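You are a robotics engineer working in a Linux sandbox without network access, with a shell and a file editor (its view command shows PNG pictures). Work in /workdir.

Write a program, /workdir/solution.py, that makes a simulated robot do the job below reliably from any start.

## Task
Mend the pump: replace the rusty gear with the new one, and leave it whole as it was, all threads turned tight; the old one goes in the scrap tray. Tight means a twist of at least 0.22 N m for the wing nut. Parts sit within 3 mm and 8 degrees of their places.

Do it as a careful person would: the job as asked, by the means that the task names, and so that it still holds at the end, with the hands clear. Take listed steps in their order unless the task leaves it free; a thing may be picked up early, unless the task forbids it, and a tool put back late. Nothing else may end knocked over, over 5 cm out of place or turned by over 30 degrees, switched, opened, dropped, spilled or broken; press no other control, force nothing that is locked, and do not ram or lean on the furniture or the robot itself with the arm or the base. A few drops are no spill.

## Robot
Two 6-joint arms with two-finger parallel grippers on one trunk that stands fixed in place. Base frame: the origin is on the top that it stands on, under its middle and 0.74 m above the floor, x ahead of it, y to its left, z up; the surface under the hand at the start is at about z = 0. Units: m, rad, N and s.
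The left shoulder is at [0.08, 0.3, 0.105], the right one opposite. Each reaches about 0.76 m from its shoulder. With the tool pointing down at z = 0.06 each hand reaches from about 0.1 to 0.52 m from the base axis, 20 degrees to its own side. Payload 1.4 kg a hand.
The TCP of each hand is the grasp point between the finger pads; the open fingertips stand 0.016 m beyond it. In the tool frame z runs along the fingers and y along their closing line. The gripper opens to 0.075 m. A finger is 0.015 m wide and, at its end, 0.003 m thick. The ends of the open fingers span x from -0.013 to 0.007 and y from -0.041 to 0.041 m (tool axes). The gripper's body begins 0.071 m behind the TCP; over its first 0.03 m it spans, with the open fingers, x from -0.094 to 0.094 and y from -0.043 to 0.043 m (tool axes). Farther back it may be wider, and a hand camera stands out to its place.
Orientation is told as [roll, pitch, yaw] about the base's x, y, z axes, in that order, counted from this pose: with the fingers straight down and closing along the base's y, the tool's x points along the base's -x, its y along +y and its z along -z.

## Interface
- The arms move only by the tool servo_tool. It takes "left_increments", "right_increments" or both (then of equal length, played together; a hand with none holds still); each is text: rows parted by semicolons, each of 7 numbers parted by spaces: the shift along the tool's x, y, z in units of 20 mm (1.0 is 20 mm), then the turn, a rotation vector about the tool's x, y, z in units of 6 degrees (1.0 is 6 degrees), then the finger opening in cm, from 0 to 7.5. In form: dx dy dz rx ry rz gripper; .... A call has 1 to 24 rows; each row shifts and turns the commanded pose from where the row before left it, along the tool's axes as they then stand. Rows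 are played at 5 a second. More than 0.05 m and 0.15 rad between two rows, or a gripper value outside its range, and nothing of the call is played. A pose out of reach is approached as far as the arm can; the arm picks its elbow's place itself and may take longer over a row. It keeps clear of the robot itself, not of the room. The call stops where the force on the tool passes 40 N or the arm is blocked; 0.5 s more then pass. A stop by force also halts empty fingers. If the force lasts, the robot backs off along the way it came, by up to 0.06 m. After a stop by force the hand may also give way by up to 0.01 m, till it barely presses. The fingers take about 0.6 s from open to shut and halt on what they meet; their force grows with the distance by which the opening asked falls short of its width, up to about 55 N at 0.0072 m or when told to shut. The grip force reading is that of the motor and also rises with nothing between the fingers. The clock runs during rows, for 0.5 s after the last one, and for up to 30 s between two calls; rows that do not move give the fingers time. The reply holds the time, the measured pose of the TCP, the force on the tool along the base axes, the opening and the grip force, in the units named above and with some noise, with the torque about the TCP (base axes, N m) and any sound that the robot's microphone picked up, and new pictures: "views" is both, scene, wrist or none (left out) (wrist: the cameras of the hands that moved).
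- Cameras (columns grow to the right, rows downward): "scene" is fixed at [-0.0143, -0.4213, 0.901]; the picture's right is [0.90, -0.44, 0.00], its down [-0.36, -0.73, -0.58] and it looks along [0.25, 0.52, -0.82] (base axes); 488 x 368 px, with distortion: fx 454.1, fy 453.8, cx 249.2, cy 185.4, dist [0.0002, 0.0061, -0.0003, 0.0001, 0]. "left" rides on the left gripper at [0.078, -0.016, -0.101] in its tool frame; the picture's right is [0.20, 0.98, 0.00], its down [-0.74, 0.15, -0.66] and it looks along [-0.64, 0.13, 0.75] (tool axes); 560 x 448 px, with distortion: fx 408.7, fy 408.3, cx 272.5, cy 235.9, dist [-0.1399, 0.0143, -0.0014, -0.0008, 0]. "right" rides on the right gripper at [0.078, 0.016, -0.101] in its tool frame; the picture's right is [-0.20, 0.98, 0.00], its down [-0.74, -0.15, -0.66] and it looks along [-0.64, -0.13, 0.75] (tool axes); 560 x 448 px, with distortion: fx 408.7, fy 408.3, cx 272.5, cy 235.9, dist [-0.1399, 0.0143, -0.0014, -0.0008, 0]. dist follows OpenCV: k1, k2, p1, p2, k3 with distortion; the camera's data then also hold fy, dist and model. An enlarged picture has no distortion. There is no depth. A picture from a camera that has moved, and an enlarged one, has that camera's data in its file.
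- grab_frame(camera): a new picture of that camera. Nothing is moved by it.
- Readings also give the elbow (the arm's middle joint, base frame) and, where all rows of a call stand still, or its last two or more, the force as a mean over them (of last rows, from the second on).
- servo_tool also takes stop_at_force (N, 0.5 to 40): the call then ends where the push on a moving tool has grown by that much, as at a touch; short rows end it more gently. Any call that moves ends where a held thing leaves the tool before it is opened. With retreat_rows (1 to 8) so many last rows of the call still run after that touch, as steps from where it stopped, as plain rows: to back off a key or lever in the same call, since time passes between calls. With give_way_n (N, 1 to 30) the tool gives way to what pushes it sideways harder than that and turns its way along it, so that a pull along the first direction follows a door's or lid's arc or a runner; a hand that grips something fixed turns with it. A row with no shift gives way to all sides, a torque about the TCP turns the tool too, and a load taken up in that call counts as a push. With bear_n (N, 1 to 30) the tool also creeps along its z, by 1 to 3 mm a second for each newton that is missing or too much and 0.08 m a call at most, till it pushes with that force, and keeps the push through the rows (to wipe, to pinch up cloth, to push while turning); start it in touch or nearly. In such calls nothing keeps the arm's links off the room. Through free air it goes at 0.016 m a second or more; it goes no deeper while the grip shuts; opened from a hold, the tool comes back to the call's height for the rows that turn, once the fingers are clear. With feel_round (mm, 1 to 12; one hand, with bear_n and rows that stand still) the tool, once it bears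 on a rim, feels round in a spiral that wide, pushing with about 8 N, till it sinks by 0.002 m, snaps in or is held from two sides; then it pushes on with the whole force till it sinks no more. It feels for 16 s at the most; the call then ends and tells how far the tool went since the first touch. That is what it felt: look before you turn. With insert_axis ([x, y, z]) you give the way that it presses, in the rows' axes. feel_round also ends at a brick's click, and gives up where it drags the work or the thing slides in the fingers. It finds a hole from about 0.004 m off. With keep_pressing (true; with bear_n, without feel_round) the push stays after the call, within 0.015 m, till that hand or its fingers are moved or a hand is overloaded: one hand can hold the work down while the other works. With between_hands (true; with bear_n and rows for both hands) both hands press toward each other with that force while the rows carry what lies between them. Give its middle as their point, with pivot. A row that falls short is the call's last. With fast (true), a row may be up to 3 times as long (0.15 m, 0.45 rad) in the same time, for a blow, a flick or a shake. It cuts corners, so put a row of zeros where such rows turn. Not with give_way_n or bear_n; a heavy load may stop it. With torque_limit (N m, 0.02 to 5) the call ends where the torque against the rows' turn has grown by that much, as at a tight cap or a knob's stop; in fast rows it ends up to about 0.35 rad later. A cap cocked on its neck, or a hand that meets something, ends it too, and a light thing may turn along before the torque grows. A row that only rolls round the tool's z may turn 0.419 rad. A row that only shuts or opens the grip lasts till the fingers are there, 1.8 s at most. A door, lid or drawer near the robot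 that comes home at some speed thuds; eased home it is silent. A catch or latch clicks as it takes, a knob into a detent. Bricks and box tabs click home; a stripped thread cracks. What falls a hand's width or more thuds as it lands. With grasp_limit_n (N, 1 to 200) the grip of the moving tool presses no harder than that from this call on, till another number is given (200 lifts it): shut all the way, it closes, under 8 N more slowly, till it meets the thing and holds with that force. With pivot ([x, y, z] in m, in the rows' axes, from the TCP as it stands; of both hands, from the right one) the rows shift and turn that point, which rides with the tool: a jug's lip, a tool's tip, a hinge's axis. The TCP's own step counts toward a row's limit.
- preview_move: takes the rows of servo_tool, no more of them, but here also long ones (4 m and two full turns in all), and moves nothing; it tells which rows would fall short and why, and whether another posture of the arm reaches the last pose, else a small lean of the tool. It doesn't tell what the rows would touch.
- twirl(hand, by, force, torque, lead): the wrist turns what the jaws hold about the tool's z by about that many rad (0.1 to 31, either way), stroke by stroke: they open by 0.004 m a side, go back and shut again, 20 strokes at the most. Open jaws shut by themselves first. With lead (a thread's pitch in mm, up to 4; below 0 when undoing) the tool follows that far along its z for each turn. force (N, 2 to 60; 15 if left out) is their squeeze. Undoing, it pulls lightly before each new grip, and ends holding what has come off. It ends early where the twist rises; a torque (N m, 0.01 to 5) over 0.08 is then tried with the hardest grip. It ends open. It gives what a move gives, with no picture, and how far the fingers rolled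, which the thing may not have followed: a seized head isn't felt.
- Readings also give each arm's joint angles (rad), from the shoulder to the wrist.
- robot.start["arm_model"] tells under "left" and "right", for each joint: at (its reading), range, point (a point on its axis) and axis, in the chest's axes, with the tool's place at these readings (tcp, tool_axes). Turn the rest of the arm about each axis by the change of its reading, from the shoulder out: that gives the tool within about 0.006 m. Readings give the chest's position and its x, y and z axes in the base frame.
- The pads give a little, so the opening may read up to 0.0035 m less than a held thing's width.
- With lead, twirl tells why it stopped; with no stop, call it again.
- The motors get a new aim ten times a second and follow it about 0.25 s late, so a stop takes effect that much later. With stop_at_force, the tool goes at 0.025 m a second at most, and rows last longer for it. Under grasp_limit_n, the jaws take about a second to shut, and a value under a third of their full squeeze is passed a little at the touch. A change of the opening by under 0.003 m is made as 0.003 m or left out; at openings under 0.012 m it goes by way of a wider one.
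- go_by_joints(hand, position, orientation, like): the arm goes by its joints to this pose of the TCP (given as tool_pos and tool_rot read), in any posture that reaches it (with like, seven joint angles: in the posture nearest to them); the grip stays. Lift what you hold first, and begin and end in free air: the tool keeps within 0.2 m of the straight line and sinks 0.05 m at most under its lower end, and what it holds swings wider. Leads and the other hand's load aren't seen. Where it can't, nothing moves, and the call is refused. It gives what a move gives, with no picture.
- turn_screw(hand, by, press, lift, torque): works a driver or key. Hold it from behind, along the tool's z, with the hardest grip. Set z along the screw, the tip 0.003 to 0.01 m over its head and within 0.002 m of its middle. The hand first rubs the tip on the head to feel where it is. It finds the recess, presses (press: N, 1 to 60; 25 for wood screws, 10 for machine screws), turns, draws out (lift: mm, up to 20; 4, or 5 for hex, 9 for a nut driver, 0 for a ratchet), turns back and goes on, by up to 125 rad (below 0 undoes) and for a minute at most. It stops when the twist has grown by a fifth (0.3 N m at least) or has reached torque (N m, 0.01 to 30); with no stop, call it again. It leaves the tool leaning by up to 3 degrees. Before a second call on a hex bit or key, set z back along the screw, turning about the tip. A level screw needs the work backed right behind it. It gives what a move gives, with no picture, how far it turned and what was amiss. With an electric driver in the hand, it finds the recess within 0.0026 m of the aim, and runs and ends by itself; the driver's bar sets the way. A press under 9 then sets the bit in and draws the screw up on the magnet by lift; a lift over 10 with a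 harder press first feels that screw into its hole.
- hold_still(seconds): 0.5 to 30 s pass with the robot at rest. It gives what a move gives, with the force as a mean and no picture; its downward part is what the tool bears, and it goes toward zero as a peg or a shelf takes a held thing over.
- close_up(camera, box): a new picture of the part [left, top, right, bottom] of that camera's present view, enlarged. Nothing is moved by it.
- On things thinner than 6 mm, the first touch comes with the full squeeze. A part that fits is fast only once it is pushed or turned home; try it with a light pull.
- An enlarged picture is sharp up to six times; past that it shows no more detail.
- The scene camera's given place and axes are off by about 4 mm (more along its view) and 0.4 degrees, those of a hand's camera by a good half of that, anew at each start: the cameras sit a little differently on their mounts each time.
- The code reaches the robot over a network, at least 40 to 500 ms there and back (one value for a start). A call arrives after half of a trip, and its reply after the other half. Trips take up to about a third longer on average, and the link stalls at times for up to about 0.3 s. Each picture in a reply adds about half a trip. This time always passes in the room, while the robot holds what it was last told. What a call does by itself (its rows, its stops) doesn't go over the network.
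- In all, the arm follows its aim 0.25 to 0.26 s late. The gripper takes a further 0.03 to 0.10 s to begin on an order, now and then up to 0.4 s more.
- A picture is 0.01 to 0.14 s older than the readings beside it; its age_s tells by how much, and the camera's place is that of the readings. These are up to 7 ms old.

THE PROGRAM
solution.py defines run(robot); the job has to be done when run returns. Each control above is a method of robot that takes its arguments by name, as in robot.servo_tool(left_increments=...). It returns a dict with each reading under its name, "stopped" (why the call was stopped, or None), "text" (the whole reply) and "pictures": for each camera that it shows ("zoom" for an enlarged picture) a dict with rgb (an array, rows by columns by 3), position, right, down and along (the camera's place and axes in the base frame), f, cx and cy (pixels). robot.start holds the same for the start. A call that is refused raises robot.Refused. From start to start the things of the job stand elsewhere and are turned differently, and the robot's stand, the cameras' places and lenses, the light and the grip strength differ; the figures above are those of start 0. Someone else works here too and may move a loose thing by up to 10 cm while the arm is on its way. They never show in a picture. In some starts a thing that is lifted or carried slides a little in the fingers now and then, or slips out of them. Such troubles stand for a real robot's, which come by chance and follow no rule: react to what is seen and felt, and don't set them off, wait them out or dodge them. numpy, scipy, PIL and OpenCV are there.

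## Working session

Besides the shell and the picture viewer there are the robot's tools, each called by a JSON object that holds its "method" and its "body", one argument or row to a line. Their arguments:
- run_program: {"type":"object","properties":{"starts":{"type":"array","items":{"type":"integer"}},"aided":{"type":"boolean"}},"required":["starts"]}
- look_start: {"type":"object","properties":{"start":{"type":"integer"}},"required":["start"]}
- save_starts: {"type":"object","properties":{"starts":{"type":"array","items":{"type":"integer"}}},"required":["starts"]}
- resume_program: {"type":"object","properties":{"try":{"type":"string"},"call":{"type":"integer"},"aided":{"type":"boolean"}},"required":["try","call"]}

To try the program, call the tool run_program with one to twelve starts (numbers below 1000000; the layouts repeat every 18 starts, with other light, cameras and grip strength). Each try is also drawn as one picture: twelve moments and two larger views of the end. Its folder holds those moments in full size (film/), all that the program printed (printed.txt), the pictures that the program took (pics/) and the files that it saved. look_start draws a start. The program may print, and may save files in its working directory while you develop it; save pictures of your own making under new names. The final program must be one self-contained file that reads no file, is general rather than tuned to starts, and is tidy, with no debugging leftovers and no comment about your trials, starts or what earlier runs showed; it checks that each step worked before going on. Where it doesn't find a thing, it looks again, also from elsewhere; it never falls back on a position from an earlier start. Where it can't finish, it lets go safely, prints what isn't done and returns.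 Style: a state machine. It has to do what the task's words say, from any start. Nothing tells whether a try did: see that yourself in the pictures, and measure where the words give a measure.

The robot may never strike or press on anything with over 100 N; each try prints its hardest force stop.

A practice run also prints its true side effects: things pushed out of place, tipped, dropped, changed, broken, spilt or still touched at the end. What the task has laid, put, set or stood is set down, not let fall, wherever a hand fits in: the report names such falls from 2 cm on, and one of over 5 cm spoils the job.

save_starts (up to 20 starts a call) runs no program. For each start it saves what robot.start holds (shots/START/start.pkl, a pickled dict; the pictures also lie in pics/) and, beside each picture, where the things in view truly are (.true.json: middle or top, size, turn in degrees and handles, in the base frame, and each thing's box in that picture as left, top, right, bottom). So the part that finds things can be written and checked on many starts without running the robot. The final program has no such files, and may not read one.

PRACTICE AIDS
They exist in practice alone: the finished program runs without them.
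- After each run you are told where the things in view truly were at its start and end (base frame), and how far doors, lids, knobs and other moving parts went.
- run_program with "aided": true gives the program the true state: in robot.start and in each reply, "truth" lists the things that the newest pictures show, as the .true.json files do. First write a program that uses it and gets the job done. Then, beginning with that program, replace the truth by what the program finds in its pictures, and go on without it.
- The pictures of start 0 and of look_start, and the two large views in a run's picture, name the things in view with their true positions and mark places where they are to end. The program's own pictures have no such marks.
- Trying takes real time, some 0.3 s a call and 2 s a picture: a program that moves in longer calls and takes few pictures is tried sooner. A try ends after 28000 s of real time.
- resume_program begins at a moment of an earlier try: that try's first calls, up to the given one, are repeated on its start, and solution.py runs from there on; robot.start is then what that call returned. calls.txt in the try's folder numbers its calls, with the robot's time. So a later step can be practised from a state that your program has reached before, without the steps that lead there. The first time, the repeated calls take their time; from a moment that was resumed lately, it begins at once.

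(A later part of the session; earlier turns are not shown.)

```bash
cd /workdir; cut -c1-170 runs/033_start315/log.txt | grep -v "sight\|^RECOVER\|^CHOOSE" | sed -n 1,150p
```

```text
SHOVE wing nut  
 #2 l t940 n30 [202.1 392.1 178.1] y39.2 t6.8 lag[-2.2 0.4 0.7] F[0.8 -0.2 1.8] Tz-0.05 w0.0/0  
 #4 r t949 n33 [99.0 -0.1 42.6] y90.2 t21.7 lag[1.4 -3.0 -4.1] F[0.4 0.3 1.3] Tz0.02 w0.0/0  
 #5 r t950 n1 [98.0 3.1 44.9] y90.2 t21.7 lag[0.7 0.2 -1.8] F[0.3 -1.8 -0.6] Tz0.02 w0.0/0  
 #6 r t950 n1 [96.5 2.9 45.8] y89.8 t22.5 lag[-0.9 -0.0 -1.0] F[0.6 3.5 0.4] Tz-0.01 w0.0/0  
 #7 r t954 n17 [95.7 4.3 17.0] y89.8 t22.7 lag[-1.5 1.3 5.9] F[-0.3 -0.9 0.8] Tz-0.01 w0.0/0 {'stop': 6.0} @16 force
 #8 r t955 n2 [95.2 4.7 16.2] y89.7 t22.8 lag[-2.3 1.8 9.4] F[2.3 1.6 9.0] Tz0.06 w0.0/0 {'stop': 10.0} 
 #9 r t956 n1 [96.2 3.5 17.2] y89.7 t22.4 lag[-1.2 0.6 -3.6] F[1.6 3.0 0.2] Tz-0.01 w0.0/0  
 #10 r t957 n1 [97.3 1.7 19.5] y89.7 t22.1 lag[-0.2 -1.2 -1.3] F[-0.4 1.0 -1.0] Tz-0.02 w0.0/0  
 #11 r t958 n1 [98.0 2.5 21.1] y90.3 t21.5 lag[0.5 -0.4 0.3] F[0.9 2.5 -0.2] Tz-0.01 w0.0/0  
 #13 r t966 n37 [75.1 -81.8 22.6] y90.4 t21.6 lag[1.1 2.2 1.9] F[0.9 1.4 0.0] Tz-0.04 w0.0/0 {'stop': 9.0} 
 #14 r t967 n1 [77.5 -70.6 22.2] y90.6 t21.5 lag[0.5 1.8 1.4] F[-1.3 -1.8 -0.5] Tz-0.02 w0.0/0  
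 #15 r t970 n15 [78.1 -69.9 58.3] y90.7 t21.5 lag[1.2 2.5 2.5] F[0.1 -0.1 -1.0] Tz-0.01 w0.0/0 {'stop': 10.0} 
WEIGH wing nut   it had to be pushed
SEARCH wing nut  
 #16 r t974 n14 [61.1 -178.6 168.7] y90.6 t15.3 lag[0.1 4.5 3.1] F[0.3 0.3 0.2] Tz0.06 w0.0/0  
 #17 r t978 n13 [87.3 -166.3 175.7] y150.5 t16.1 lag[1.4 1.5 4.8] F[1.0 -1.0 0.6] Tz0.00 w0.0/0  
 #18 r t984 n22 [39.0 -169.9 174.3] y30.0 t18.1 lag[1.1 2.0 5.2] F[-0.4 -0.1 0.2] Tz0.05 w0.0/0  
    seek wing nut [70.3 -38.5 0.0] y82.8 t0.0 T0 3.5s
SHOVE wing nut  
 #19 r t994 n11 [90.2 -16.7 48.2] y30.3 t20.7 lag[2.1 0.7 2.0] F[-0.5 -1.2 -0.7] Tz0.01 w0.0/0  
 #20 r t995 n1 [87.9 -17.5 46.3] y30.4 t22.2 lag[-0.1 -0.1 -0.5] F[0.3 2.2 -0.4] Tz0.02 w0.0/0  
 #21 r t998 n17 [88.3 -17.3 15.4] y30.4 t22.5 lag[0.3 0.1 -0.6] F[-0.3 -1.4 -0.4] Tz0.03 w0.0/0 {'stop': 6.0} @16 force
 #22 r t1000 n4 [87.9 -17.2 15.4] y30.4 t22.5 lag[-0.1 0.1 -0.6] F[0.5 -1.9 3.4] Tz-0.02 w0.0/0 {'stop': 10.0} @3 force
 #23 r t1000 n1 [87.4 -17.3 18.6] y30.2 t22.3 lag[-0.6 0.1 -1.4] F[0.4 0.6 -0.9] Tz0.01 w0.0/0  
 #24 r t1001 n1 [88.5 -17.8 20.4] y29.9 t21.8 lag[0.5 -0.4 0.5] F[-0.4 0.4 -1.1] Tz0.05 w0.0/0  
 #26 r t1010 n37 [44.8 -95.0 19.3] y29.9 t22.0 lag[1.8 0.3 -0.7] F[1.0 1.7 -0.1] Tz0.05 w0.0/0 {'stop': 9.0} 
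 #27 r t1011 n1 [50.5 -86.7 19.1] y29.5 t21.6 lag[1.5 -1.8 -1.0] F[-1.1 -1.0 -0.5] Tz-0.04 w0.0/0  
 #28 r t1014 n15 [50.2 -85.7 53.6] y29.8 t21.7 lag[1.2 -0.8 -1.5] F[0.4 0.4 -2.0] Tz0.04 w0.0/0 {'stop': 10.0} 
WEIGH wing nut   it had to be pushed
SEARCH wing nut  
 #29 r t1018 n16 [41.9 -189.3 165.4] y99.7 t15.8 lag[1.6 0.4 0.9] F[-1.0 0.2 -1.3] Tz-0.03 w0.0/0  
 #30 r t1022 n13 [60.9 -172.4 169.2] y160.4 t17.9 lag[0.0 0.0 0.1] F[0.9 0.6 2.1] Tz0.00 w0.0/0  
 #31 r t1028 n21 [1.7 -143.4 178.7] y39.6 t11.5 lag[1.5 -1.9 -1.1] F[0.7 -0.7 -2.0] Tz0.00 w0.0/0  
    seek wing nut [44.3 -61.8 0.0] y75.1 t0.0 T0 2.4s
SHOVE wing nut  
 #32 r t1039 n16 [56.9 -36.2 47.2] y59.9 t22.0 lag[-0.1 -1.4 0.3] F[0.2 -0.9 -0.4] Tz0.04 w0.0/0  
 #33 r t1043 n17 [57.1 -35.0 16.3] y59.7 t22.2 lag[0.1 -0.1 1.4] F[0.7 -0.2 -0.1] Tz0.03 w0.0/0 {'stop': 6.0} @15 force
 #34 r t1044 n4 [57.0 -35.5 16.3] y59.6 t22.3 lag[-0.0 -0.6 1.4] F[-0.3 -1.7 -0.6] Tz-0.05 w0.0/0 {'stop': 10.0} @4 force
 #35 r t1045 n1 [58.8 -35.2 20.9] y60.0 t21.9 lag[1.8 -0.2 0.1] F[0.7 1.3 -0.8] Tz0.02 w0.0/0  
 #36 r t1046 n1 [57.0 -35.6 20.9] y60.4 t21.9 lag[-0.0 -0.6 0.1] F[1.4 1.6 -0.3] Tz0.02 w0.0/0  
 #37 r t1050 n17 [48.5 -71.7 21.3] y60.1 t21.9 lag[1.9 1.9 0.5] F[0.9 2.4 0.8] Tz0.00 w0.0/0 {'stop': 9.0} 
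 #38 r t1051 n1 [50.0 -62.1 21.3] y60.3 t21.9 lag[0.3 -0.1 0.4] F[-0.3 -2.7 0.1] Tz0.01 w0.0/0  
 #39 r t1054 n15 [49.3 -60.7 55.3] y60.4 t21.9 lag[-0.4 1.3 -0.6] F[-0.6 -0.1 -2.3] Tz-0.01 w0.0/0 {'stop': 10.0} 
WEIGH wing nut   it had to be pushed
SEARCH wing nut  
 #40 r t1059 n16 [40.6 -158.6 171.6] y97.0 t11.3 lag[-2.8 2.7 1.2] F[0.5 1.0 1.6] Tz0.04 w0.0/0  
 #41 r t1062 n10 [65.4 -139.4 174.8] y156.8 t11.3 lag[-2.7 0.5 -0.2] F[-0.2 -0.9 -1.7] Tz0.00 w0.0/0  
 #42 r t1067 n19 [14.2 -146.3 174.7] y37.2 t10.8 lag[-0.2 0.1 -0.3] F[-0.2 -0.3 0.4] Tz0.02 w0.0/0  
    seek wing nut [35.2 -82.0 1.4] y-98.5 t0.0 T0 3.4s
SHOVE wing nut  
 #44 r t1084 n32 [23.9 -67.1 49.2] y-180.0 t21.9 lag[0.2 -0.1 0.9] F[-0.7 -0.9 0.8] Tz-0.05 w0.0/0  
 #45 r t1087 n17 [25.0 -65.8 18.1] y-179.9 t21.9 lag[1.5 1.3 0.0] F[-0.5 0.7 0.8] Tz-0.04 w0.0/0 {'stop': 6.0} @15 force
 #46 r t1088 n4 [24.3 -65.7 18.1] y-179.7 t22.0 lag[0.8 1.4 0.1] F[1.2 -2.9 1.4] Tz0.02 w0.0/0 {'stop': 10.0} @3 force
 #47 r t1089 n1 [22.7 -66.7 21.1] y179.9 t22.3 lag[-0.7 0.5 -1.5] F[-1.7 0.8 -1.3] Tz-0.03 w0.0/0  
 #48 r t1090 n1 [22.8 -66.2 23.6] y179.7 t21.9 lag[-0.6 1.0 1.0] F[0.6 -1.7 -0.7] Tz0.01 w0.0/0  
 #49 r t1091 n1 [24.6 -68.1 23.1] y-179.9 t21.9 lag[1.1 -0.9 0.5] F[-1.7 1.9 1.0] Tz-0.05 w0.0/0  
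 #50 r t1095 n17 [42.4 -98.7 24.4] y-179.9 t22.7 lag[-1.0 3.1 1.8] F[-1.0 0.7 1.0] Tz0.03 w0.0/0 {'stop': 9.0} 
 #51 r t1096 n1 [39.3 -94.6 21.6] y-179.9 t21.5 lag[1.8 -3.1 -1.0] F[0.5 -2.0 -0.7] Tz0.00 w0.0/0  
 #52 r t1099 n15 [36.7 -93.3 56.6] y-179.6 t21.9 lag[-0.8 -1.8 -1.0] F[0.8 -0.1 -1.3] Tz0.04 w0.0/0 {'stop': 10.0} 
WEIGH wing nut   it had to be pushed
SEARCH wing nut  
 #53 r t1105 n24 [56.6 -187.5 166.0] y92.1 t15.2 lag[0.2 -1.5 0.3] F[0.9 -0.1 0.5] Tz0.02 w0.0/0  
 #54 r t1109 n14 [79.6 -173.5 169.6] y152.6 t16.7 lag[-0.0 -1.5 -0.2] F[-0.7 0.1 -0.5] Tz-0.01 w0.0/0  
 #55 r t1114 n19 [23.3 -137.5 179.5] y31.9 t10.8 lag[-0.6 -2.7 0.1] F[-0.6 0.0 -2.8] Tz0.02 w0.0/0  
    seek wing nut [50.9 -102.9 0.0] y69.9 t0.0 T0 1.9s
APPROACH wing nut table 
 #56 r t1120 n11 [26.2 -105.9 110.9] y0.4 t0.2 lag[-1.2 -3.1 0.4] F[0.4 0.7 1.8] Tz0.06 w50.2/50  
    spot wing nut 0.66/157 [-0.2 -1.4 0.0 -0.0 0.0 1.2]
 #57 r t1123 n11 [49.8 -107.2 55.9] y1.1 t0.2 lag[-1.0 -2.9 0.7] F[-0.1 0.9 0.4] Tz-0.03 w50.2/50  
    spot wing nut 0.71/151 [-0.9 0.0 0.0 -0.0 0.0 -0.3]
TAKE wing nut table 
 #58 r t1124 n1 [51.1 -104.9 54.7] y0.8 t0.4 lag[1.2 -0.6 -0.4] F[-1.2 -1.3 -0.6] Tz-0.01 w50.2/50  
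 #59 r t1127 n13 [50.6 -102.5 25.1] y1.1 t0.2 lag[0.7 1.8 0.0] F[-1.1 0.0 0.5] Tz-0.02 w50.2/50 {'stop': 8.0} 
 #60 r t1128 n1 [50.8 -104.8 24.2] y0.7 t0.2 lag[1.0 -0.4 -0.9] F[0.3 2.1 0.4] Tz-0.02 w50.2/50  
    spot wing nut 0.68/136 [-0.4 0.2 0.0 0.0 -0.0 0.3]
 #62 r t1129 n1 [49.2 -104.1 24.8] y1.2 t0.2 lag[-0.3 0.0 -0.3] F[-0.3 -2.5 0.0] Tz0.01 w50.2/50  
 #63 r t1130 n2 [48.6 -103.9 24.9] y1.4 t0.2 lag[-0.9 0.2 -0.2] F[0.1 -1.5 0.1] Tz0.03 w30.1/30  
WEIGH wing nut table  the fingers missed it
 #64 r t1132 n2 [48.7 -104.0 24.9] y1.3 t0.2 lag[-0.8 0.1 -0.2] F[-0.4 0.4 0.6] Tz-0.02 w50.2/50  
 #65 r t1133 n4 [49.9 -103.8 49.8] y1.3 t0.2 lag[0.4 0.3 -0.3] F[-0.5 0.6 -0.9] Tz0.04 w50.2/50  
SEARCH wing nut table 
 #66 r t1138 n19 [51.6 -169.4 167.9] y92.8 t12.5 lag[-1.4 0.2 -1.4] F[0.7 0.9 0.1] Tz0.01 w0.0/0  
 #67 r t1141 n10 [78.4 -149.9 174.7] y153.3 t12.5 lag[0.2 -0.0 0.4] F[1.0 -0.1 1.2] Tz-0.01 w0.0/0  
 #68 r t1146 n19 [24.4 -155.1 174.8] y32.9 t13.3 lag[-1.8 -0.1 1.1] F[1.0 1.2 0.1] Tz0.05 w0.0/0  
    seek wing nut [39.4 -110.5 0.1] y-15.7 t0.0 T0 3.4s
APPROACH wing nut pump 
 #69 r t1155 n20 [199.0 -383.6 180.3] y-29.2 t7.8 lag[0.9 1.3 0.2] F[-1.5 0.0 -1.7] Tz0.01 w0.0/0  
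WEIGH wing nut pump  the hand has no clear way
 #70 l t1157 n2 [201.8 392.1 177.8] y39.3 t6.6 lag[-2.6 0.4 0.4] F[0.0 1.5 0.8] Tz0.01 w48.0/48  
 #71 l t1159 n4 [201.8 390.1 202.1] y39.1 t14.4 lag[-1.2 -0.9 -0.1] F[0.0 0.8 -1.4] Tz0.00 w48.0/48  
APPROACH wing nut pump 
 #73 r t1166 n29 [16.1 -105.2 102.7] y-15.4 t0.3 lag[-0.4 -1.1 0.5] F[0.5 -1.4 -0.9] Tz0.02 w48.3/48  
    spot wing nut 0.70/170 [0.3 -1.0 0.0 0.0 -0.0 0.4]
 #74 r t1170 n14 [39.0 -111.6 48.6] y-15.5 t0.4 lag[-0.7 -0.1 0.5] F[-1.0 0.2 2.0] Tz-0.03 w48.3/48  
    spot wing nut 0.72/150 [-0.1 -0.1 0.0 -0.0 0.0 -0.6]
TAKE wing nut pump 
 #75 r t1174 n13 [39.0 -112.7 18.6] y-15.7 t0.3 lag[-0.7 -1.0 0.5] F[-0.7 -0.5 0.2] Tz0.03 w48.3/48 {'stop': 8.0} 
    spot wing nut 0.69/134 [-1.4 0.3 0.0 0.0 -0.0 0.3]
 #77 r t1175 n1 [37.8 -112.1 17.4] y-15.5 t0.1 lag[-0.4 -0.7 -0.7] F[1.5 -2.4 0.0] Tz0.01 w48.3/48  
 #78 r t1176 n1 [38.0 -111.4 17.6] y-15.5 t0.2 lag[-0.2 0.0 -0.5] F[0.9 -2.0 -1.0] Tz0.00 w48.3/48  
 #79 r t1177 n2 [38.3 -110.5 17.6] y-15.9 t0.1 lag[0.1 0.9 -0.5] F[1.2 2.1 -0.1] Tz0.01 w15.0/9  
LIFT wing nut pump 
 #80 r t1179 n7 [37.5 -109.7 42.4] y-15.8 t0.3 lag[-0.6 1.7 -0.2] F[0.5 -1.2 -1.3] Tz0.05 w15.0/9  
    inhand 0.65/87 0.66/85 [-0.2 -0.3 -0.5 -0.1 0.0 0.4] 
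CARRY wing nut pump 
 #82 r t1189 n35 [237.0 66.2 131.5] y153.7 t1.4 lag[1.7 2.2 2.5] F[-0.3 0.8 0.1] Tz-0.02 w15.0/9  
INSERT wing nut pump 
    inhand 0.61/86 0.62/87 [0.0 0.1 0.0 0.0 -0.1 0.6] 
 #83 r t1190 n1 [234.7 65.1 126.4] y154.7 t0.4 lag[-0.7 0.8 0.3] F[0.5 -0.7 0.2] Tz-0.04 w15.0/9  
 #84 r t1191 n1 [235.7 64.3 124.7] y155.0 t0.1 lag[0.3 -0.0 -1.3] F[-2.3 -3.8 -2.6] Tz-0.01 w15.0/9  
 #85 r t1192 n1 [235.5 64.1 124.6] y155.1 t0.3 lag[0.1 -0.2 -1.4] F[0.4 1.6 -0.4] Tz-0.02 w15.0/9  
 #86 r t1193 n1 [234.4 64.2 125.8] y155.2 t0.1 lag[-1.0 -0.1 -0.3] F[1.3 3.3 0.0] Tz0.02 w15.0/9  
    inhand 0.64/87 0.64/85 [0.1 -0.1 -0.1 -0.0 -0.0 -1.0] 
 #88 r t1194 n1 [234.9 64.7 127.4] y154.1 t0.3 lag[-0.3 0.5 1.4] F[0.2 -0.7 -0.4] Tz-0.02 w15.0/9  
 #89 r t1195 n1 [234.5 63.6 124.5] y154.1 t0.4 lag[-0.7 -0.6 -1.5] F[0.3 -2.7 -1.5] Tz0.01 w15.0/9  
 #90 r t1196 n1 [235.6 63.6 124.7] y153.8 t0.2 lag[0.4 -0.7 -1.3] F[-0.8 -2.1 -1.8] Tz0.05 w15.0/9  
 #91 r t1197 n1 [235.9 63.9 126.2] y153.7 t0.3 lag[0.7 -0.4 0.3] F[0.9 2.4 -0.9] Tz-0.06 w15.0/9  
START_THREAD wing nut pump 
 #92 r t1198 n6 [236.2 63.6 125.5] y153.7 t0.3 lag[1.0 -0.6 2.3] F[-1.4 -2.3 -1.5] Tz0.02 w15.0/9 {'stop': 4.0} @3 force
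 #93 r t1200 n5 [235.2 64.4 116.4] y153.8 t0.4 lag[0.0 0.2 2.3] F[-1.7 -3.8 -3.4] Tz0.04 w15.0/9 {'stop': 8.0} @5 force
 #94 r t1201 n1 [235.7 63.9 116.4] y153.7 t0.4 lag[0.5 -0.4 4.0] F[-0.2 0.7 1.8] Tz0.06 w15.0/9 {'stop': 8.0} 
 #95 r t1218 n2 [231.4 64.8 111.8] y154.0 t4.0 lag[-0.3 -0.0 2.3] F[1.9 -3.4 7.5] Tz0.03 w15.0/9 {'bear': 10, 'feel': 5}  the right tool went since the first touch: [-0.0
 #97 r t1224 n24 [230.5 65.2 107.4] y-27.1 t2.3 lag[-4.3 0.4 -0.0] F[5.9 -1.1 16.6] Tz0.08 w15.0/9  
 #98 r t1225 n4 [231.8 64.9 109.1] y-27.2 t2.2 lag[-3.0 0.1 2.1] F[2.9 0.3 4.6] Tz-0.01 w15.0/9 {'stop': 4.0} @2 force
 #99 r t1226 n5 [232.3 64.8 109.6] y-27.2 t2.0 lag[-2.5 0.0 2.1] F[1.7 2.0 1.9] Tz0.01 w15.0/9 {'stop': 8.0} @4 force
 #100 r t1227 n1 [232.3 64.8 109.6] y-27.2 t2.0 lag[-2.5 -0.0 2.1] F[2.1 2.0 2.2] Tz-0.02 w15.0/9  
RELEASE wing nut pump 
 #101 r t1228 n1 [232.0 64.8 109.7] y-27.1 t2.0 lag[-2.8 -0.0 0.1] F[1.8 1.4 -1.1] Tz0.02 w15.0/9  
 #102 r t1229 n2 [231.1 64.9 109.9] y-27.2 t2.2 lag[-3.7 0.1 0.4] F[0.0 -0.8 -2.3] Tz-0.05 w48.0/48  
 #103 r t1230 n5 [232.3 63.8 146.8] y-27.2 t4.5 lag[-2.2 -0.3 0.4] F[-2.2 -2.0 -2.5] Tz-0.04 w48.0/48  
    onpump wing nut 0.69/172 [-0.0 -0.2 6.8 0.0 -0.1 54.7]
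APPROACH wing nut tight 
 #105 r t1238 n26 [193.6 -384.8 177.0] y-29.8 t5.9 lag[-5.3 0.2 -2.9] F[1.1 -0.6 1.0] Tz-0.04 w0.0/0  
 #106 l t1243 n22 [236.1 65.0 148.1] y-34.8 t0.5 lag[1.0 0.3 0.3] F[0.0 0.7 0.1] Tz-0.02 w48.0/48  
    onpump wing nut 0.66/149 [-0.3 -0.1 7.1 -0.0 -0.0 54.5]
TAKE wing nut tight 
 #107 l t1245 n1 [235.1 65.0 147.1] y-35.0 t0.4 lag[0.0 0.3 -0.8] F[1.7 -1.3 0.8] Tz0.02 w48.0/48  
 #108 l t1248 n12 [235.2 64.6 118.9] y-34.9 t0.2 lag[0.2 -0.0 1.1] F[1.0 -1.3 0.8] Tz0.05 w48.0/48 {'stop': 8.0} 
    onpump wing nut 0.64/137 [-0.0 -0.1 6.9 -0.0 -0.0 54.0]
 #110 l t1249 n1 [234.7 64.6 117.8] y-35.9 t0.3 lag[-0.4 0.0 -0.0] F[1.3 -1.4 1.0] Tz0.02 w48.0/48  
 #111 l t1251 n2 [235.4 64.2 116.5] y-36.0 t0.1 lag[0.3 -0.4 -1.3] F[-0.9 0.8 -0.9] Tz0.00 w14.7/9  
TIGHTEN wing nut tight 
 #112 l t1253 n7 [235.2 63.7 117.0] y-143.0 t0.3 lag[0.2 -0.8 -0.5] F[2.1 -2.6 3.1] Tz0.08 w14.7/9 {'fast': True, 'torq': 0.25} 
 #113 l t1256 n11 [234.3 63.1 116.3] y35.8 t0.3 lag[-0.8 -1.5 -1.2] F[1.8 -2.0 1.1] Tz-0.01 w47.7/48 {'fast': True} 
 #114 l t1257 n1 [235.9 65.6 117.3] y36.8 t0.2 lag[0.7 1.0 -0.3] F[-2.7 1.0 -0.6] Tz-0.01 w47.7/48  
 #115 l t1258 n2 [236.0 65.1 117.7] y36.8 t0.3 lag[0.7 0.6 0.1] F[0.6 -1.0 0.9] Tz-0.08 w14.7/9 {'fast': True} 
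 #116 l t1261 n11 [235.6 64.6 118.8] y-142.6 t0.4 lag[0.1 0.3 1.5] F[-0.6 -2.8 4.3] Tz0.05 w14.7/9 {'fast': True, 'torq': 0.25} 
 #117 l t1266 n14 [234.6 63.4 117.0] y36.9 t0.1 lag[-0.6 -1.2 0.1] F[0.2 -1.5 0.9] Tz-0.06 w14.7/9 {'fast': True} 
 #118 l t1268 n11 [235.4 64.5 117.5] y-142.5 t0.5 lag[0.2 -0.2 1.3] F[1.1 -4.1 6.2] Tz0.06 w14.7/9 {'fast': True, 'torq': 0.25} 
```

```bash
cd /workdir; export OMP_NUM_THREADS=1; python3 tmp/unused.py; awk 'length>120' src/*.py; cat src/[a-y]_*.py > solution.py; python3 -m py_compile solution.py; wc solution.py; grep -n "open(\|pickle\|truth\|imwrite\|log(" solution.py; sed -n 1,124p src/a_geom.py; cp solution.py tmp/final_a.py
```

```text
never loaded ['_', '__len__']
model_at {'pose'}
2313 [(120, 0), (125, 0), (130, 0), (135, 0), (140, 0)]
  2312  15050 120201 solution.py
176:    return np.log(np.asarray(rgb, np.float32) + 25) @ mix
"""Mend the pump: strip it, swap the rusty gear for the new one, build it up and tighten the wing nuts.

The arms' readings are several millimetres and degrees off, so every step is measured in the hand's
camera: solid models of the pump, the parts and the fingers are fitted to the edges in its pictures.
"""
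import collections
import contextlib
import copy
import functools
import itertools

import cv2
import numpy as np
from scipy.sparse.csgraph import dijkstra
from scipy.spatial.distance import cdist
from scipy.spatial.transform import Rotation

MM = 0.001
DEG = np.pi / 180
UP = np.array([0.0, 0.0, 1.0])
FINGERS_DOWN = np.diag([-1.0, 1.0, -1.0])


# ---------------------------------------------------------------- geometry

def unit(v):
    v = np.asarray(v, float)
    return v / (np.linalg.norm(v, axis=-1, keepdims=True) + 1e-12)


def norm(v):
    return float(np.linalg.norm(v))


def wrap(angle, period=2 * np.pi):
    return (angle + period / 2) % period - period / 2


def turn(vector):
    """Rotation matrix of a rotation vector."""
    return cv2.Rodrigues(np.asarray(vector, float))[0]


def turn_vector(R):
    return Rotation.from_matrix(R).as_rotvec()


def about_z(angle):
    return turn(UP * angle)


def about_x(angle):
    return turn((angle, 0, 0))


def about_y(angle):
    return turn((0, angle, 0))


# Directions that are spread evenly over a sphere.
SIGHTS = np.array([about_z(137.5 * DEG * i) @ (np.sqrt(1 - z * z), 0, z)
                   for i, z in enumerate(np.linspace(0.996, -0.996, 240))])


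def swing(a, b):
    """The smallest rotation that takes direction a to direction b."""
    axis = np.cross(a, b)
    return turn(unit(axis) * np.arctan2(norm(axis), np.dot(a, b)))


def frame(position=(0, 0, 0), R=np.eye(3)):
    T = np.eye(4)
    T[:3, :3], T[:3, 3] = R, position
    return T


def flat(x, y, z=0.0, yaw=0.0):
    return frame((x, y, z), about_z(yaw))


def inv(T):
    return frame(-T[:3, :3].T @ T[:3, 3], T[:3, :3].T)


def apply(T, points):
    return np.asarray(points, float) @ T[:3, :3].T + T[:3, 3]


def shifted(T, shift):
    return frame(T[:3, 3] + shift, T[:3, :3])


def nudged(T, step, pivot):
    """T turned by step[3:] about the pivot and shifted by step[:3], all in the outer frame."""
    R = turn(step[3:])
    return frame(R @ (T[:3, 3] - pivot) + pivot + step[:3], R @ T[:3, :3])


def gap(A, B):
    """Shift and rotation vector that lead from pose A to pose B."""
    return np.r_[B[:3, 3] - A[:3, 3], turn_vector(B[:3, :3] @ A[:3, :3].T)]


def blend(A, B, share):
    return nudged(A, gap(A, B) * share, A[:3, 3])


def yaw_of(T):
    return float(np.arctan2(T[1, 0], T[0, 0]))


def tilt_of(T):
    return float(np.arccos(np.clip(T[2, 2], -1, 1)))


def lies(T):
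    return tilt_of(T) > 30 * DEG


def heading(tool):
    """Which way a hand faces: the turn of its closing line about the vertical."""
    return float(np.arctan2(-tool[0, 1], tool[1, 1]))
```

{"method": "run_program", "body": {
  "starts": [400,401,402,403,404,405,406,407,408,409,410,411]
}}

```text
start 400: the program ran to its end; ended at 1165 s after 462 calls; force stops 0; side effects: none; picture: runs/034_start400/film.png
truly, at the start (base frame, m): drive gear middle [0.34, 0.185, 0.058], turned -90.0 degrees; wear plate middle [0.34, 0.17, 0.059], turned -90.0 degrees; pump cover middle [0.34, 0.17, 0.077], turned -90.0 degrees; thick washer middle [0.34, 0.232, 0.089], turned -90.0 degrees; thick washer middle [0.34, 0.108, 0.089], turned -90.0 degrees; wing nut middle [0.34, 0.232, 0.104], turned -90.0 degrees; wing nut middle [0.34, 0.108, 0.104], turned -90.0 degrees; scrap top [0.404, -0.135, 0.004], turned -84.0 degrees; pump leaflet middle [0.576, 0.283, 0.133], turned -108.0 degrees; scrap tray middle [0.404, -0.135, 0.018], turned -84.0 degrees; gear block middle [0.26, -0.095, 0.013], turned -90.0 degrees; wiper roll middle [0.64, 0.67, 0.095], turned -90.0 degrees
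truly, at the end (base frame, m): drive gear middle [0.34, 0.185, 0.058], turned -90.0 degrees; wear plate middle [0.34, 0.17, 0.059], turned -90.0 degrees; pump cover middle [0.34, 0.17, 0.077], turned -90.0 degrees; thick washer middle [0.339, 0.232, 0.089], turned -88.0 degrees; thick washer middle [0.339, 0.108, 0.089], turned -78.0 degrees; wing nut middle [0.34, 0.232, 0.104], turned 47.0 degrees; wing nut middle [0.34, 0.108, 0.104], turned 25.0 degrees; rusty gear middle [0.407, -0.108, 0.037], turned -32.0 degrees; scrap top [0.405, -0.135, 0.004], turned -84.0 degrees; gear block middle [0.26, -0.095, 0.013], turned -90.0 degrees; scrap tray middle [0.405, -0.135, 0.018], turned -84.0 degrees; pump leaflet middle [0.576, 0.283, 0.133], turned -108.0 degrees
The pump is mended, and the rusty gear is in the scrap tray.

start 401: the program ran to its end; ended at 1255 s after 522 calls; force stops 0; side effects: none; picture: runs/034_start401/film.png
truly, at the start (base frame, m): drive gear middle [0.29, 0.085, 0.058], turned -90.0 degrees; new gear middle [0.172, 0.055, 0.033], turned 0.0 degrees; wear plate middle [0.29, 0.07, 0.059], turned -90.0 degrees; pump cover middle [0.29, 0.07, 0.077], turned -90.0 degrees; thick washer middle [0.29, 0.132, 0.089], turned -90.0 degrees; thick washer middle [0.29, 0.008, 0.089], turned -90.0 degrees; wing nut middle [0.29, 0.132, 0.104], turned -90.0 degrees; wing nut middle [0.29, 0.008, 0.104], turned -90.0 degrees; scrap top [0.364, -0.15, 0.004], turned -100.0 degrees; pump leaflet middle [0.509, 0.182, 0.133], turned -86.0 degrees; scrap tray middle [0.364, -0.15, 0.018], turned -100.0 degrees; gear block middle [0.21, -0.195, 0.013], turned -90.0 degrees; wiper roll middle [0.59, 0.57, 0.095], turned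 -90.0 degrees
truly, at the end (base frame, m): drive gear middle [0.29, 0.085, 0.058], turned -90.0 degrees; wear plate middle [0.29, 0.07, 0.059], turned -90.0 degrees; pump cover middle [0.29, 0.07, 0.077], turned -90.0 degrees; thick washer middle [0.29, 0.132, 0.089], turned -95.0 degrees; thick washer middle [0.29, 0.009, 0.089], turned -167.0 degrees; wing nut middle [0.29, 0.132, 0.104], turned 21.0 degrees; wing nut middle [0.29, 0.008, 0.104], turned 5.0 degrees; rusty gear middle [0.368, -0.151, 0.037], turned -138.0 degrees; scrap top [0.365, -0.15, 0.004], turned -100.0 degrees; gear block middle [0.21, -0.195, 0.013], turned -90.0 degrees; scrap tray middle [0.365, -0.15, 0.018], turned -100.0 degrees; pump leaflet middle [0.533, 0.183, 0.133], turned -86.0 degrees; wiper roll middle [0.59, 0.57, 0.095], turned -90.0 degrees
wear plate: it slipped out of the fingers
wear plate: it had to be pushed
The pump is mended, and the rusty gear is in the scrap tray.

start 402: the program ran to its end; ended at 1316 s after 535 calls; force stops 0; side effects: none; picture: runs/034_start402/film.png
truly, at the start (base frame, m): drive gear middle [0.34, 0.085, 0.058], turned -90.0 degrees; new gear middle [0.435, 0.035, 0.033], turned -17.0 degrees; wear plate middle [0.34, 0.07, 0.059], turned -90.0 degrees; pump cover middle [0.34, 0.07, 0.077], turned -90.0 degrees; thick washer middle [0.34, 0.132, 0.089], turned -90.0 degrees; thick washer middle [0.34, 0.008, 0.089], turned -90.0 degrees; wing nut middle [0.34, 0.132, 0.104], turned -90.0 degrees; wing nut middle [0.34, 0.008, 0.104], turned -90.0 degrees; scrap top [0.414, -0.174, 0.004], turned -95.0 degrees; scrap tray middle [0.414, -0.174, 0.018], turned -95.0 degrees; gear block middle [0.26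, -0.195, 0.013], turned -90.0 degrees; pump leaflet middle [0.601, 0.131, 0.133], turned -86.0 degrees; wiper roll middle [0.64, 0.57, 0.095], turned -90.0 degrees
truly, at the end (base frame, m): drive gear middle [0.34, 0.085, 0.058], turned -90.0 degrees; wear plate middle [0.34, 0.07, 0.059], turned -90.0 degrees; pump cover middle [0.34, 0.07, 0.077], turned -90.0 degrees; thick washer middle [0.34, 0.132, 0.089], turned -83.0 degrees; thick washer middle [0.34, 0.009, 0.089], turned 19.0 degrees; wing nut middle [0.34, 0.132, 0.104], turned 25.0 degrees; wing nut middle [0.34, 0.008, 0.104], turned -76.0 degrees; rusty gear middle [0.417, -0.175, 0.037], turned -144.0 degrees; gear block middle [0.26, -0.195, 0.013], turned -90.0 degrees; scrap tray middle [0.414, -0.174, 0.018], turned -95.0 degrees
new gear: it slipped out of the fingers
The pump is mended, and the rusty gear is in the scrap tray.

start 403: the program ran to its end; ended at 1682 s after 655 calls; force stops 0; side effects: none; picture: runs/034_start403/film.png
truly, at the start (base frame, m): drive gear middle [0.34, 0.135, 0.058], turned -90.0 degrees; new gear middle [0.163, 0.101, 0.033], turned -170.0 degrees; wear plate middle [0.34, 0.12, 0.059], turned -90.0 degrees; pump cover middle [0.34, 0.12, 0.077], turned -90.0 degrees; thick washer middle [0.34, 0.182, 0.089], turned -90.0 degrees; thick washer middle [0.34, 0.058, 0.089], turned -90.0 degrees; wing nut middle [0.34, 0.182, 0.104], turned -90.0 degrees; wing nut middle [0.34, 0.058, 0.104], turned -90.0 degrees; scrap top [0.458, -0.167, 0.004], turned -67.0 degrees; scrap tray middle [0.458, -0.167, 0.018], turned -67.0 degrees; pump leaflet middle [0.54, 0.162, 0.133], turned -87.0 degrees; gear block middle [0.26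, -0.145, 0.013], turned -90.0 degrees; wiper roll middle [0.64, 0.62, 0.095], turned -90.0 degrees
truly, at the end (base frame, m): drive gear middle [0.34, 0.135, 0.058], turned -90.0 degrees; wear plate middle [0.34, 0.12, 0.059], turned -90.0 degrees; pump cover middle [0.34, 0.12, 0.077], turned -90.0 degrees; thick washer middle [0.34, 0.182, 0.089], turned -95.0 degrees; thick washer middle [0.34, 0.058, 0.089], turned -90.0 degrees; wing nut middle [0.34, 0.182, 0.104], turned 34.0 degrees; wing nut middle [0.34, 0.058, 0.104], turned -3.0 degrees; rusty gear middle [0.459, -0.172, 0.037], turned -141.0 degrees; scrap top [0.462, -0.171, 0.004], turned -65.0 degrees; gear block middle [0.26, -0.145, 0.013], turned -90.0 degrees; scrap tray middle [0.462, -0.171, 0.018], turned -65.0 degrees; pump leaflet middle [0.54, 0.162, 0.133], turned -87.0 degrees
wear plate: it slipped out of the fingers
new gear: the new gear is not where it was
new gear: the hand has no clear way
new gear: the hand has no clear way
new gear: the hand has no clear way
new gear: it had to be pushed
wing nut: the wing nut is not where it was
wing nut: it slipped out of the fingers
wing nut: the fingers missed it
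wing nut: it had to be pushed
The pump is mended, and the rusty gear is in the scrap tray.

start 404: the program ran to its end; ended at 1160 s after 480 calls; force stops 0; side effects: none; picture: runs/034_start404/film.png
truly, at the start (base frame, m): new gear middle [0.22, 0.186, 0.033], turned -95.0 degrees; wear plate middle [0.34, 0.12, 0.059], turned -90.0 degrees; pump cover middle [0.34, 0.12, 0.077], turned -90.0 degrees; thick washer middle [0.34, 0.182, 0.089], turned -90.0 degrees; thick washer middle [0.34, 0.058, 0.089], turned -90.0 degrees; wing nut middle [0.34, 0.182, 0.104], turned -90.0 degrees; wing nut middle [0.34, 0.058, 0.104], turned -90.0 degrees; scrap top [0.453, -0.137, 0.004], turned -56.0 degrees; pump leaflet middle [0.58, 0.214, 0.133], turned -84.0 degrees; scrap tray middle [0.453, -0.137, 0.018], turned -56.0 degrees; gear block middle [0.26, -0.145, 0.013], turned -90.0 degrees; wiper roll middle [0.64, 0.62, 0.095], turned -90.0 degrees
truly, at the end (base frame, m): drive gear middle [0.34, 0.135, 0.058], turned -90.0 degrees; wear plate middle [0.34, 0.12, 0.059], turned -90.0 degrees; pump cover middle [0.34, 0.12, 0.077], turned -90.0 degrees; thick washer middle [0.34, 0.181, 0.089], turned 155.0 degrees; thick washer middle [0.34, 0.059, 0.089], turned -87.0 degrees; wing nut middle [0.34, 0.182, 0.104], turned 41.0 degrees; wing nut middle [0.34, 0.058, 0.104], turned 12.0 degrees; rusty gear middle [0.453, -0.136, 0.037], turned -141.0 degrees; scrap top [0.454, -0.136, 0.004], turned -56.0 degrees; gear block middle [0.26, -0.145, 0.013], turned -90.0 degrees; scrap tray middle [0.454, -0.136, 0.018], turned -56.0 degrees; pump leaflet middle [0.58, 0.214, 0.133], turned -84.0 degrees
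The pump is mended, and the rusty gear is in the scrap tray.

start 405: the program ran to its end; ended at 1238 s after 460 calls; force stops 0; side effects: none; picture: runs/034_start405/film.png
truly, at the start (base frame, m): drive gear middle [0.24, 0.135, 0.058], turned -90.0 degrees; new gear middle [0.348, 0.054, 0.033], turned 14.0 degrees; wear plate middle [0.24, 0.12, 0.059], turned -90.0 degrees; pump cover middle [0.24, 0.12, 0.077], turned -90.0 degrees; thick washer middle [0.24, 0.182, 0.089], turned -90.0 degrees; thick washer middle [0.24, 0.058, 0.089], turned -90.0 degrees; wing nut middle [0.24, 0.182, 0.104], turned -90.0 degrees; wing nut middle [0.24, 0.058, 0.104], turned -90.0 degrees; scrap top [0.295, -0.116, 0.004], turned -78.0 degrees; pump leaflet middle [0.499, 0.2, 0.133], turned -86.0 degrees; scrap tray middle [0.295, -0.116, 0.018], turned -78.0 degrees; gear block middle [0.16, -0.145, 0.013], turned -90.0 degrees; wiper roll middle [0.54, 0.62, 0.095], turned -90.0 degrees
truly, at the end (base frame, m): drive gear middle [0.24, 0.135, 0.058], turned -90.0 degrees; wear plate middle [0.24, 0.12, 0.059], turned -90.0 degrees; pump cover middle [0.24, 0.12, 0.077], turned -90.0 degrees; thick washer middle [0.241, 0.182, 0.089], turned -92.0 degrees; thick washer middle [0.24, 0.059, 0.089], turned 175.0 degrees; wing nut middle [0.24, 0.182, 0.104], turned 22.0 degrees; wing nut middle [0.24, 0.058, 0.104], turned 3.0 degrees; rusty gear middle [0.288, -0.091, 0.037], turned -42.0 degrees; scrap top [0.295, -0.116, 0.004], turned -78.0 degrees; gear block middle [0.16, -0.145, 0.013], turned -90.0 degrees; scrap tray middle [0.295, -0.116, 0.018], turned -78.0 degrees; pump leaflet middle [0.499, 0.2, 0.133], turned -86.0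 degrees; wiper roll middle [0.54, 0.62, 0.095], turned -90.0 degrees
wear plate: it slipped out of the fingers
The pump is mended, and the rusty gear is in the scrap tray.

start 406: the program ran to its end; ended at 1130 s after 468 calls; force stops 0; side effects: none; picture: runs/034_start406/film.png
truly, at the start (base frame, m): drive gear middle [0.34, 0.185, 0.058], turned -90.0 degrees; new gear middle [0.175, 0.214, 0.033], turned 41.0 degrees; wear plate middle [0.34, 0.17, 0.059], turned -90.0 degrees; pump cover middle [0.34, 0.17, 0.077], turned -90.0 degrees; thick washer middle [0.34, 0.232, 0.089], turned -90.0 degrees; thick washer middle [0.34, 0.108, 0.089], turned -90.0 degrees; wing nut middle [0.34, 0.232, 0.104], turned -90.0 degrees; wing nut middle [0.34, 0.108, 0.104], turned -90.0 degrees; scrap top [0.383, -0.095, 0.004], turned -96.0 degrees; scrap tray middle [0.383, -0.095, 0.018], turned -96.0 degrees; pump leaflet middle [0.613, 0.163, 0.133], turned -96.0 degrees; gear block middle [0.26, -0.095, 0.013], turned -90.0 degrees; wiper roll middle [0.64, 0.67, 0.095], turned -90.0 degrees
truly, at the end (base frame, m): drive gear middle [0.34, 0.185, 0.058], turned -90.0 degrees; wear plate middle [0.34, 0.17, 0.059], turned -90.0 degrees; pump cover middle [0.34, 0.17, 0.077], turned -90.0 degrees; thick washer middle [0.34, 0.232, 0.089], turned -88.0 degrees; thick washer middle [0.34, 0.109, 0.089], turned 156.0 degrees; wing nut middle [0.34, 0.232, 0.104], turned 36.0 degrees; wing nut middle [0.34, 0.108, 0.104], turned 25.0 degrees; rusty gear middle [0.386, -0.069, 0.037], turned -30.0 degrees; gear block middle [0.26, -0.095, 0.013], turned -90.0 degrees; scrap tray middle [0.383, -0.095, 0.018], turned -96.0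 degrees
The pump is mended, and the rusty gear is in the scrap tray.

start 407: the program ran to its end; ended at 1158 s after 478 calls; force stops 0; side effects: none; picture: runs/034_start407/film.png
truly, at the start (base frame, m): drive gear middle [0.34, 0.085, 0.058], turned -90.0 degrees; new gear middle [0.202, -0.006, 0.033], turned 131.0 degrees; wear plate middle [0.34, 0.07, 0.059], turned -90.0 degrees; pump cover middle [0.34, 0.07, 0.077], turned -90.0 degrees; thick washer middle [0.34, 0.132, 0.089], turned -90.0 degrees; thick washer middle [0.34, 0.008, 0.089], turned -90.0 degrees; wing nut middle [0.34, 0.132, 0.104], turned -90.0 degrees; wing nut middle [0.34, 0.008, 0.104], turned -90.0 degrees; scrap top [0.379, -0.235, 0.004], turned -100.0 degrees; scrap tray middle [0.379, -0.235, 0.018], turned -100.0 degrees; gear block middle [0.26, -0.195, 0.013], turned -90.0 degrees; pump leaflet middle [0.568, -0.015, 0.133], turned -90.0 degrees; wiper roll middle [0.64, 0.57, 0.095], turned -90.0 degrees
truly, at the end (base frame, m): drive gear middle [0.34, 0.085, 0.058], turned -90.0 degrees; wear plate middle [0.34, 0.07, 0.059], turned -90.0 degrees; pump cover middle [0.34, 0.07, 0.077], turned -90.0 degrees; thick washer middle [0.34, 0.132, 0.089], turned -94.0 degrees; thick washer middle [0.34, 0.008, 0.089], turned 121.0 degrees; wing nut middle [0.34, 0.132, 0.104], turned 35.0 degrees; wing nut middle [0.34, 0.008, 0.104], turned 17.0 degrees; rusty gear middle [0.377, -0.237, 0.037], turned -150.0 degrees; scrap top [0.381, -0.234, 0.004], turned -100.0 degrees; gear block middle [0.26, -0.195, 0.013], turned -90.0 degrees; scrap tray middle [0.381, -0.234, 0.018], turned -100.0 degrees
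The pump is mended, and the rusty gear is in the scrap tray.

start 408: the program ran to its end; ended at 1202 s after 474 calls; force stops 0; side effects: none; picture: runs/034_start408/film.png
truly, at the start (base frame, m): drive gear middle [0.34, 0.035, 0.058], turned -90.0 degrees; new gear middle [0.37, -0.225, 0.033], turned 119.0 degrees; wear plate middle [0.34, 0.02, 0.059], turned -90.0 degrees; pump cover middle [0.34, 0.02, 0.077], turned -90.0 degrees; thick washer middle [0.34, 0.082, 0.089], turned -90.0 degrees; thick washer middle [0.34, -0.042, 0.089], turned -90.0 degrees; wing nut middle [0.34, 0.082, 0.104], turned -90.0 degrees; wing nut middle [0.34, -0.042, 0.104], turned -90.0 degrees; scrap top [0.165, 0.014, 0.004], turned 122.0 degrees; gear block middle [0.26, -0.245, 0.013], turned -90.0 degrees; pump leaflet middle [0.55, 0.137, 0.133], turned -82.0 degrees; wiper roll middle [0.64, 0.52, 0.095], turned -90.0 degrees; scrap tray middle [0.165, 0.014, 0.018], turned 122.0 degrees
truly, at the end (base frame, m): drive gear middle [0.34, 0.035, 0.058], turned -90.0 degrees; wear plate middle [0.34, 0.02, 0.059], turned -90.0 degrees; pump cover middle [0.34, 0.02, 0.077], turned -90.0 degrees; thick washer middle [0.34, 0.082, 0.089], turned 168.0 degrees; thick washer middle [0.34, -0.042, 0.089], turned -97.0 degrees; wing nut middle [0.34, 0.082, 0.104], turned 22.0 degrees; gear block middle [0.26, -0.245, 0.013], turned -90.0 degrees; scrap tray middle [0.165, 0.014, 0.018], turned 122.0 degrees; pump leaflet middle [0.55, 0.137, 0.133], turned -82.0 degrees
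wing nut: the wing nut is not where it was
The pump is mended, and the rusty gear is in the scrap tray.

start 409: the program ran to its end; ended at 1269 s after 526 calls; force stops 0; side effects: none; picture: runs/034_start409/film.png
truly, at the start (base frame, m): drive gear middle [0.336, 0.067, 0.058], turned -135.0 degrees; new gear middle [0.429, 0.023, 0.033], turned -29.0 degrees; wear plate middle [0.325, 0.057, 0.059], turned -135.0 degrees; pump cover middle [0.325, 0.057, 0.077], turned -135.0 degrees; thick washer middle [0.369, 0.1, 0.089], turned -135.0 degrees; thick washer middle [0.281, 0.013, 0.089], turned -135.0 degrees; wing nut middle [0.369, 0.1, 0.104], turned -135.0 degrees; wing nut middle [0.281, 0.013, 0.104], turned -135.0 degrees; scrap top [0.256, -0.12, 0.004], turned -4.0 degrees; scrap tray middle [0.256, -0.12, 0.018], turned -4.0 degrees; pump leaflet middle [0.534, -0.145, 0.133], turned -135.0 degrees; gear block middle [0.081, -0.074, 0.013], turned -135.0 degrees
truly, at the end (base frame, m): drive gear middle [0.336, 0.067, 0.058], turned -135.0 degrees; wear plate middle [0.325, 0.057, 0.059], turned -135.0 degrees; pump cover middle [0.325, 0.057, 0.077], turned -135.0 degrees; thick washer middle [0.369, 0.101, 0.089], turned -132.0 degrees; thick washer middle [0.282, 0.013, 0.089], turned -131.0 degrees; wing nut middle [0.369, 0.1, 0.104], turned 29.0 degrees; wing nut middle [0.281, 0.013, 0.104], turned 5.0 degrees; rusty gear middle [0.254, -0.123, 0.037], turned -48.0 degrees; scrap top [0.256, -0.12, 0.004], turned -4.0 degrees; scrap tray middle [0.256, -0.12, 0.018], turned -4.0 degrees; gear block middle [0.081, -0.074, 0.013], turned -135.0 degrees; pump leaflet middle [0.534, -0.145, 0.133],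 turned -135.0 degrees
new gear: the new gear is not where it was
The pump is mended, and the rusty gear is in the scrap tray.

start 410: the program ran to its end; ended at 1373 s after 525 calls; force stops 0; side effects: none; picture: runs/034_start410/film.png
truly, at the start (base frame, m): drive gear middle [0.29, 0.085, 0.058], turned -90.0 degrees; wear plate middle [0.29, 0.07, 0.059], turned -90.0 degrees; pump cover middle [0.29, 0.07, 0.077], turned -90.0 degrees; thick washer middle [0.29, 0.132, 0.089], turned -90.0 degrees; thick washer middle [0.29, 0.008, 0.089], turned -90.0 degrees; wing nut middle [0.29, 0.132, 0.104], turned -90.0 degrees; wing nut middle [0.29, 0.008, 0.104], turned -90.0 degrees; scrap top [0.353, -0.206, 0.004], turned -92.0 degrees; pump leaflet middle [0.482, 0.18, 0.133], turned -88.0 degrees; scrap tray middle [0.353, -0.206, 0.018], turned -92.0 degrees; gear block middle [0.21, -0.195, 0.013], turned -90.0 degrees; wiper roll middle [0.59, 0.57, 0.095], turned -90.0 degrees
truly, at the end (base frame, m): drive gear middle [0.29, 0.085, 0.058], turned -90.0 degrees; wear plate middle [0.29, 0.07, 0.059], turned -90.0 degrees; pump cover middle [0.29, 0.07, 0.077], turned -90.0 degrees; thick washer middle [0.29, 0.132, 0.089], turned -39.0 degrees; thick washer middle [0.29, 0.008, 0.089], turned -111.0 degrees; wing nut middle [0.29, 0.132, 0.104], turned 18.0 degrees; wing nut middle [0.29, 0.008, 0.104], turned 1.0 degrees; rusty gear middle [0.347, -0.212, 0.037], turned -145.0 degrees; scrap top [0.355, -0.206, 0.004], turned -92.0 degrees; gear block middle [0.21, -0.195, 0.013], turned -90.0 degrees; scrap tray middle [0.355, -0.206, 0.018], turned -92.0 degrees; pump leaflet middle [0.495, 0.176, 0.133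], turned -91.0 degrees; wiper roll middle [0.59, 0.57, 0.095], turned -90.0 degrees
wear plate: it slipped out of the fingers
washer: the washer is not where it was
The pump is mended, and the rusty gear is in the scrap tray.

start 411: the program ran to its end; ended at 1093 s after 456 calls; force stops 0; side effects: none; picture: runs/034_start411/film.png
truly, at the start (base frame, m): drive gear middle [0.34, 0.135, 0.058], turned -90.0 degrees; new gear middle [0.093, 0.064, 0.033], turned 132.0 degrees; wear plate middle [0.34, 0.12, 0.059], turned -90.0 degrees; pump cover middle [0.34, 0.12, 0.077], turned -90.0 degrees; thick washer middle [0.34, 0.182, 0.089], turned -90.0 degrees; thick washer middle [0.34, 0.058, 0.089], turned -90.0 degrees; wing nut middle [0.34, 0.182, 0.104], turned -90.0 degrees; wing nut middle [0.34, 0.058, 0.104], turned -90.0 degrees; scrap top [0.441, -0.138, 0.004], turned -111.0 degrees; pump leaflet middle [0.558, 0.209, 0.133], turned -103.0 degrees; scrap tray middle [0.441, -0.138, 0.018], turned -111.0 degrees; gear block middle [0.26, -0.145, 0.013], turned -90.0 degrees; wiper roll middle [0.64, 0.62, 0.095], turned -90.0 degrees
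truly, at the end (base frame, m): drive gear middle [0.34, 0.135, 0.058], turned -91.0 degrees; wear plate middle [0.34, 0.12, 0.059], turned -90.0 degrees; pump cover middle [0.34, 0.12, 0.077], turned -90.0 degrees; thick washer middle [0.34, 0.183, 0.089], turned -96.0 degrees; thick washer middle [0.34, 0.058, 0.089], turned 135.0 degrees; wing nut middle [0.34, 0.182, 0.104], turned 28.0 degrees; wing nut middle [0.34, 0.058, 0.104], turned 15.0 degrees; rusty gear middle [0.445, -0.135, 0.037], turned -140.0 degrees; scrap top [0.443, -0.137, 0.004], turned -111.0 degrees; gear block middle [0.26, -0.145, 0.013], turned -90.0 degrees; scrap tray middle [0.443, -0.137, 0.018], turned -111.0 degrees; pump leaflet middle [0.558, 0.209, 0.133], turned -103.0 degrees
The pump is mended, and the rusty gear is in the scrap tray.
```

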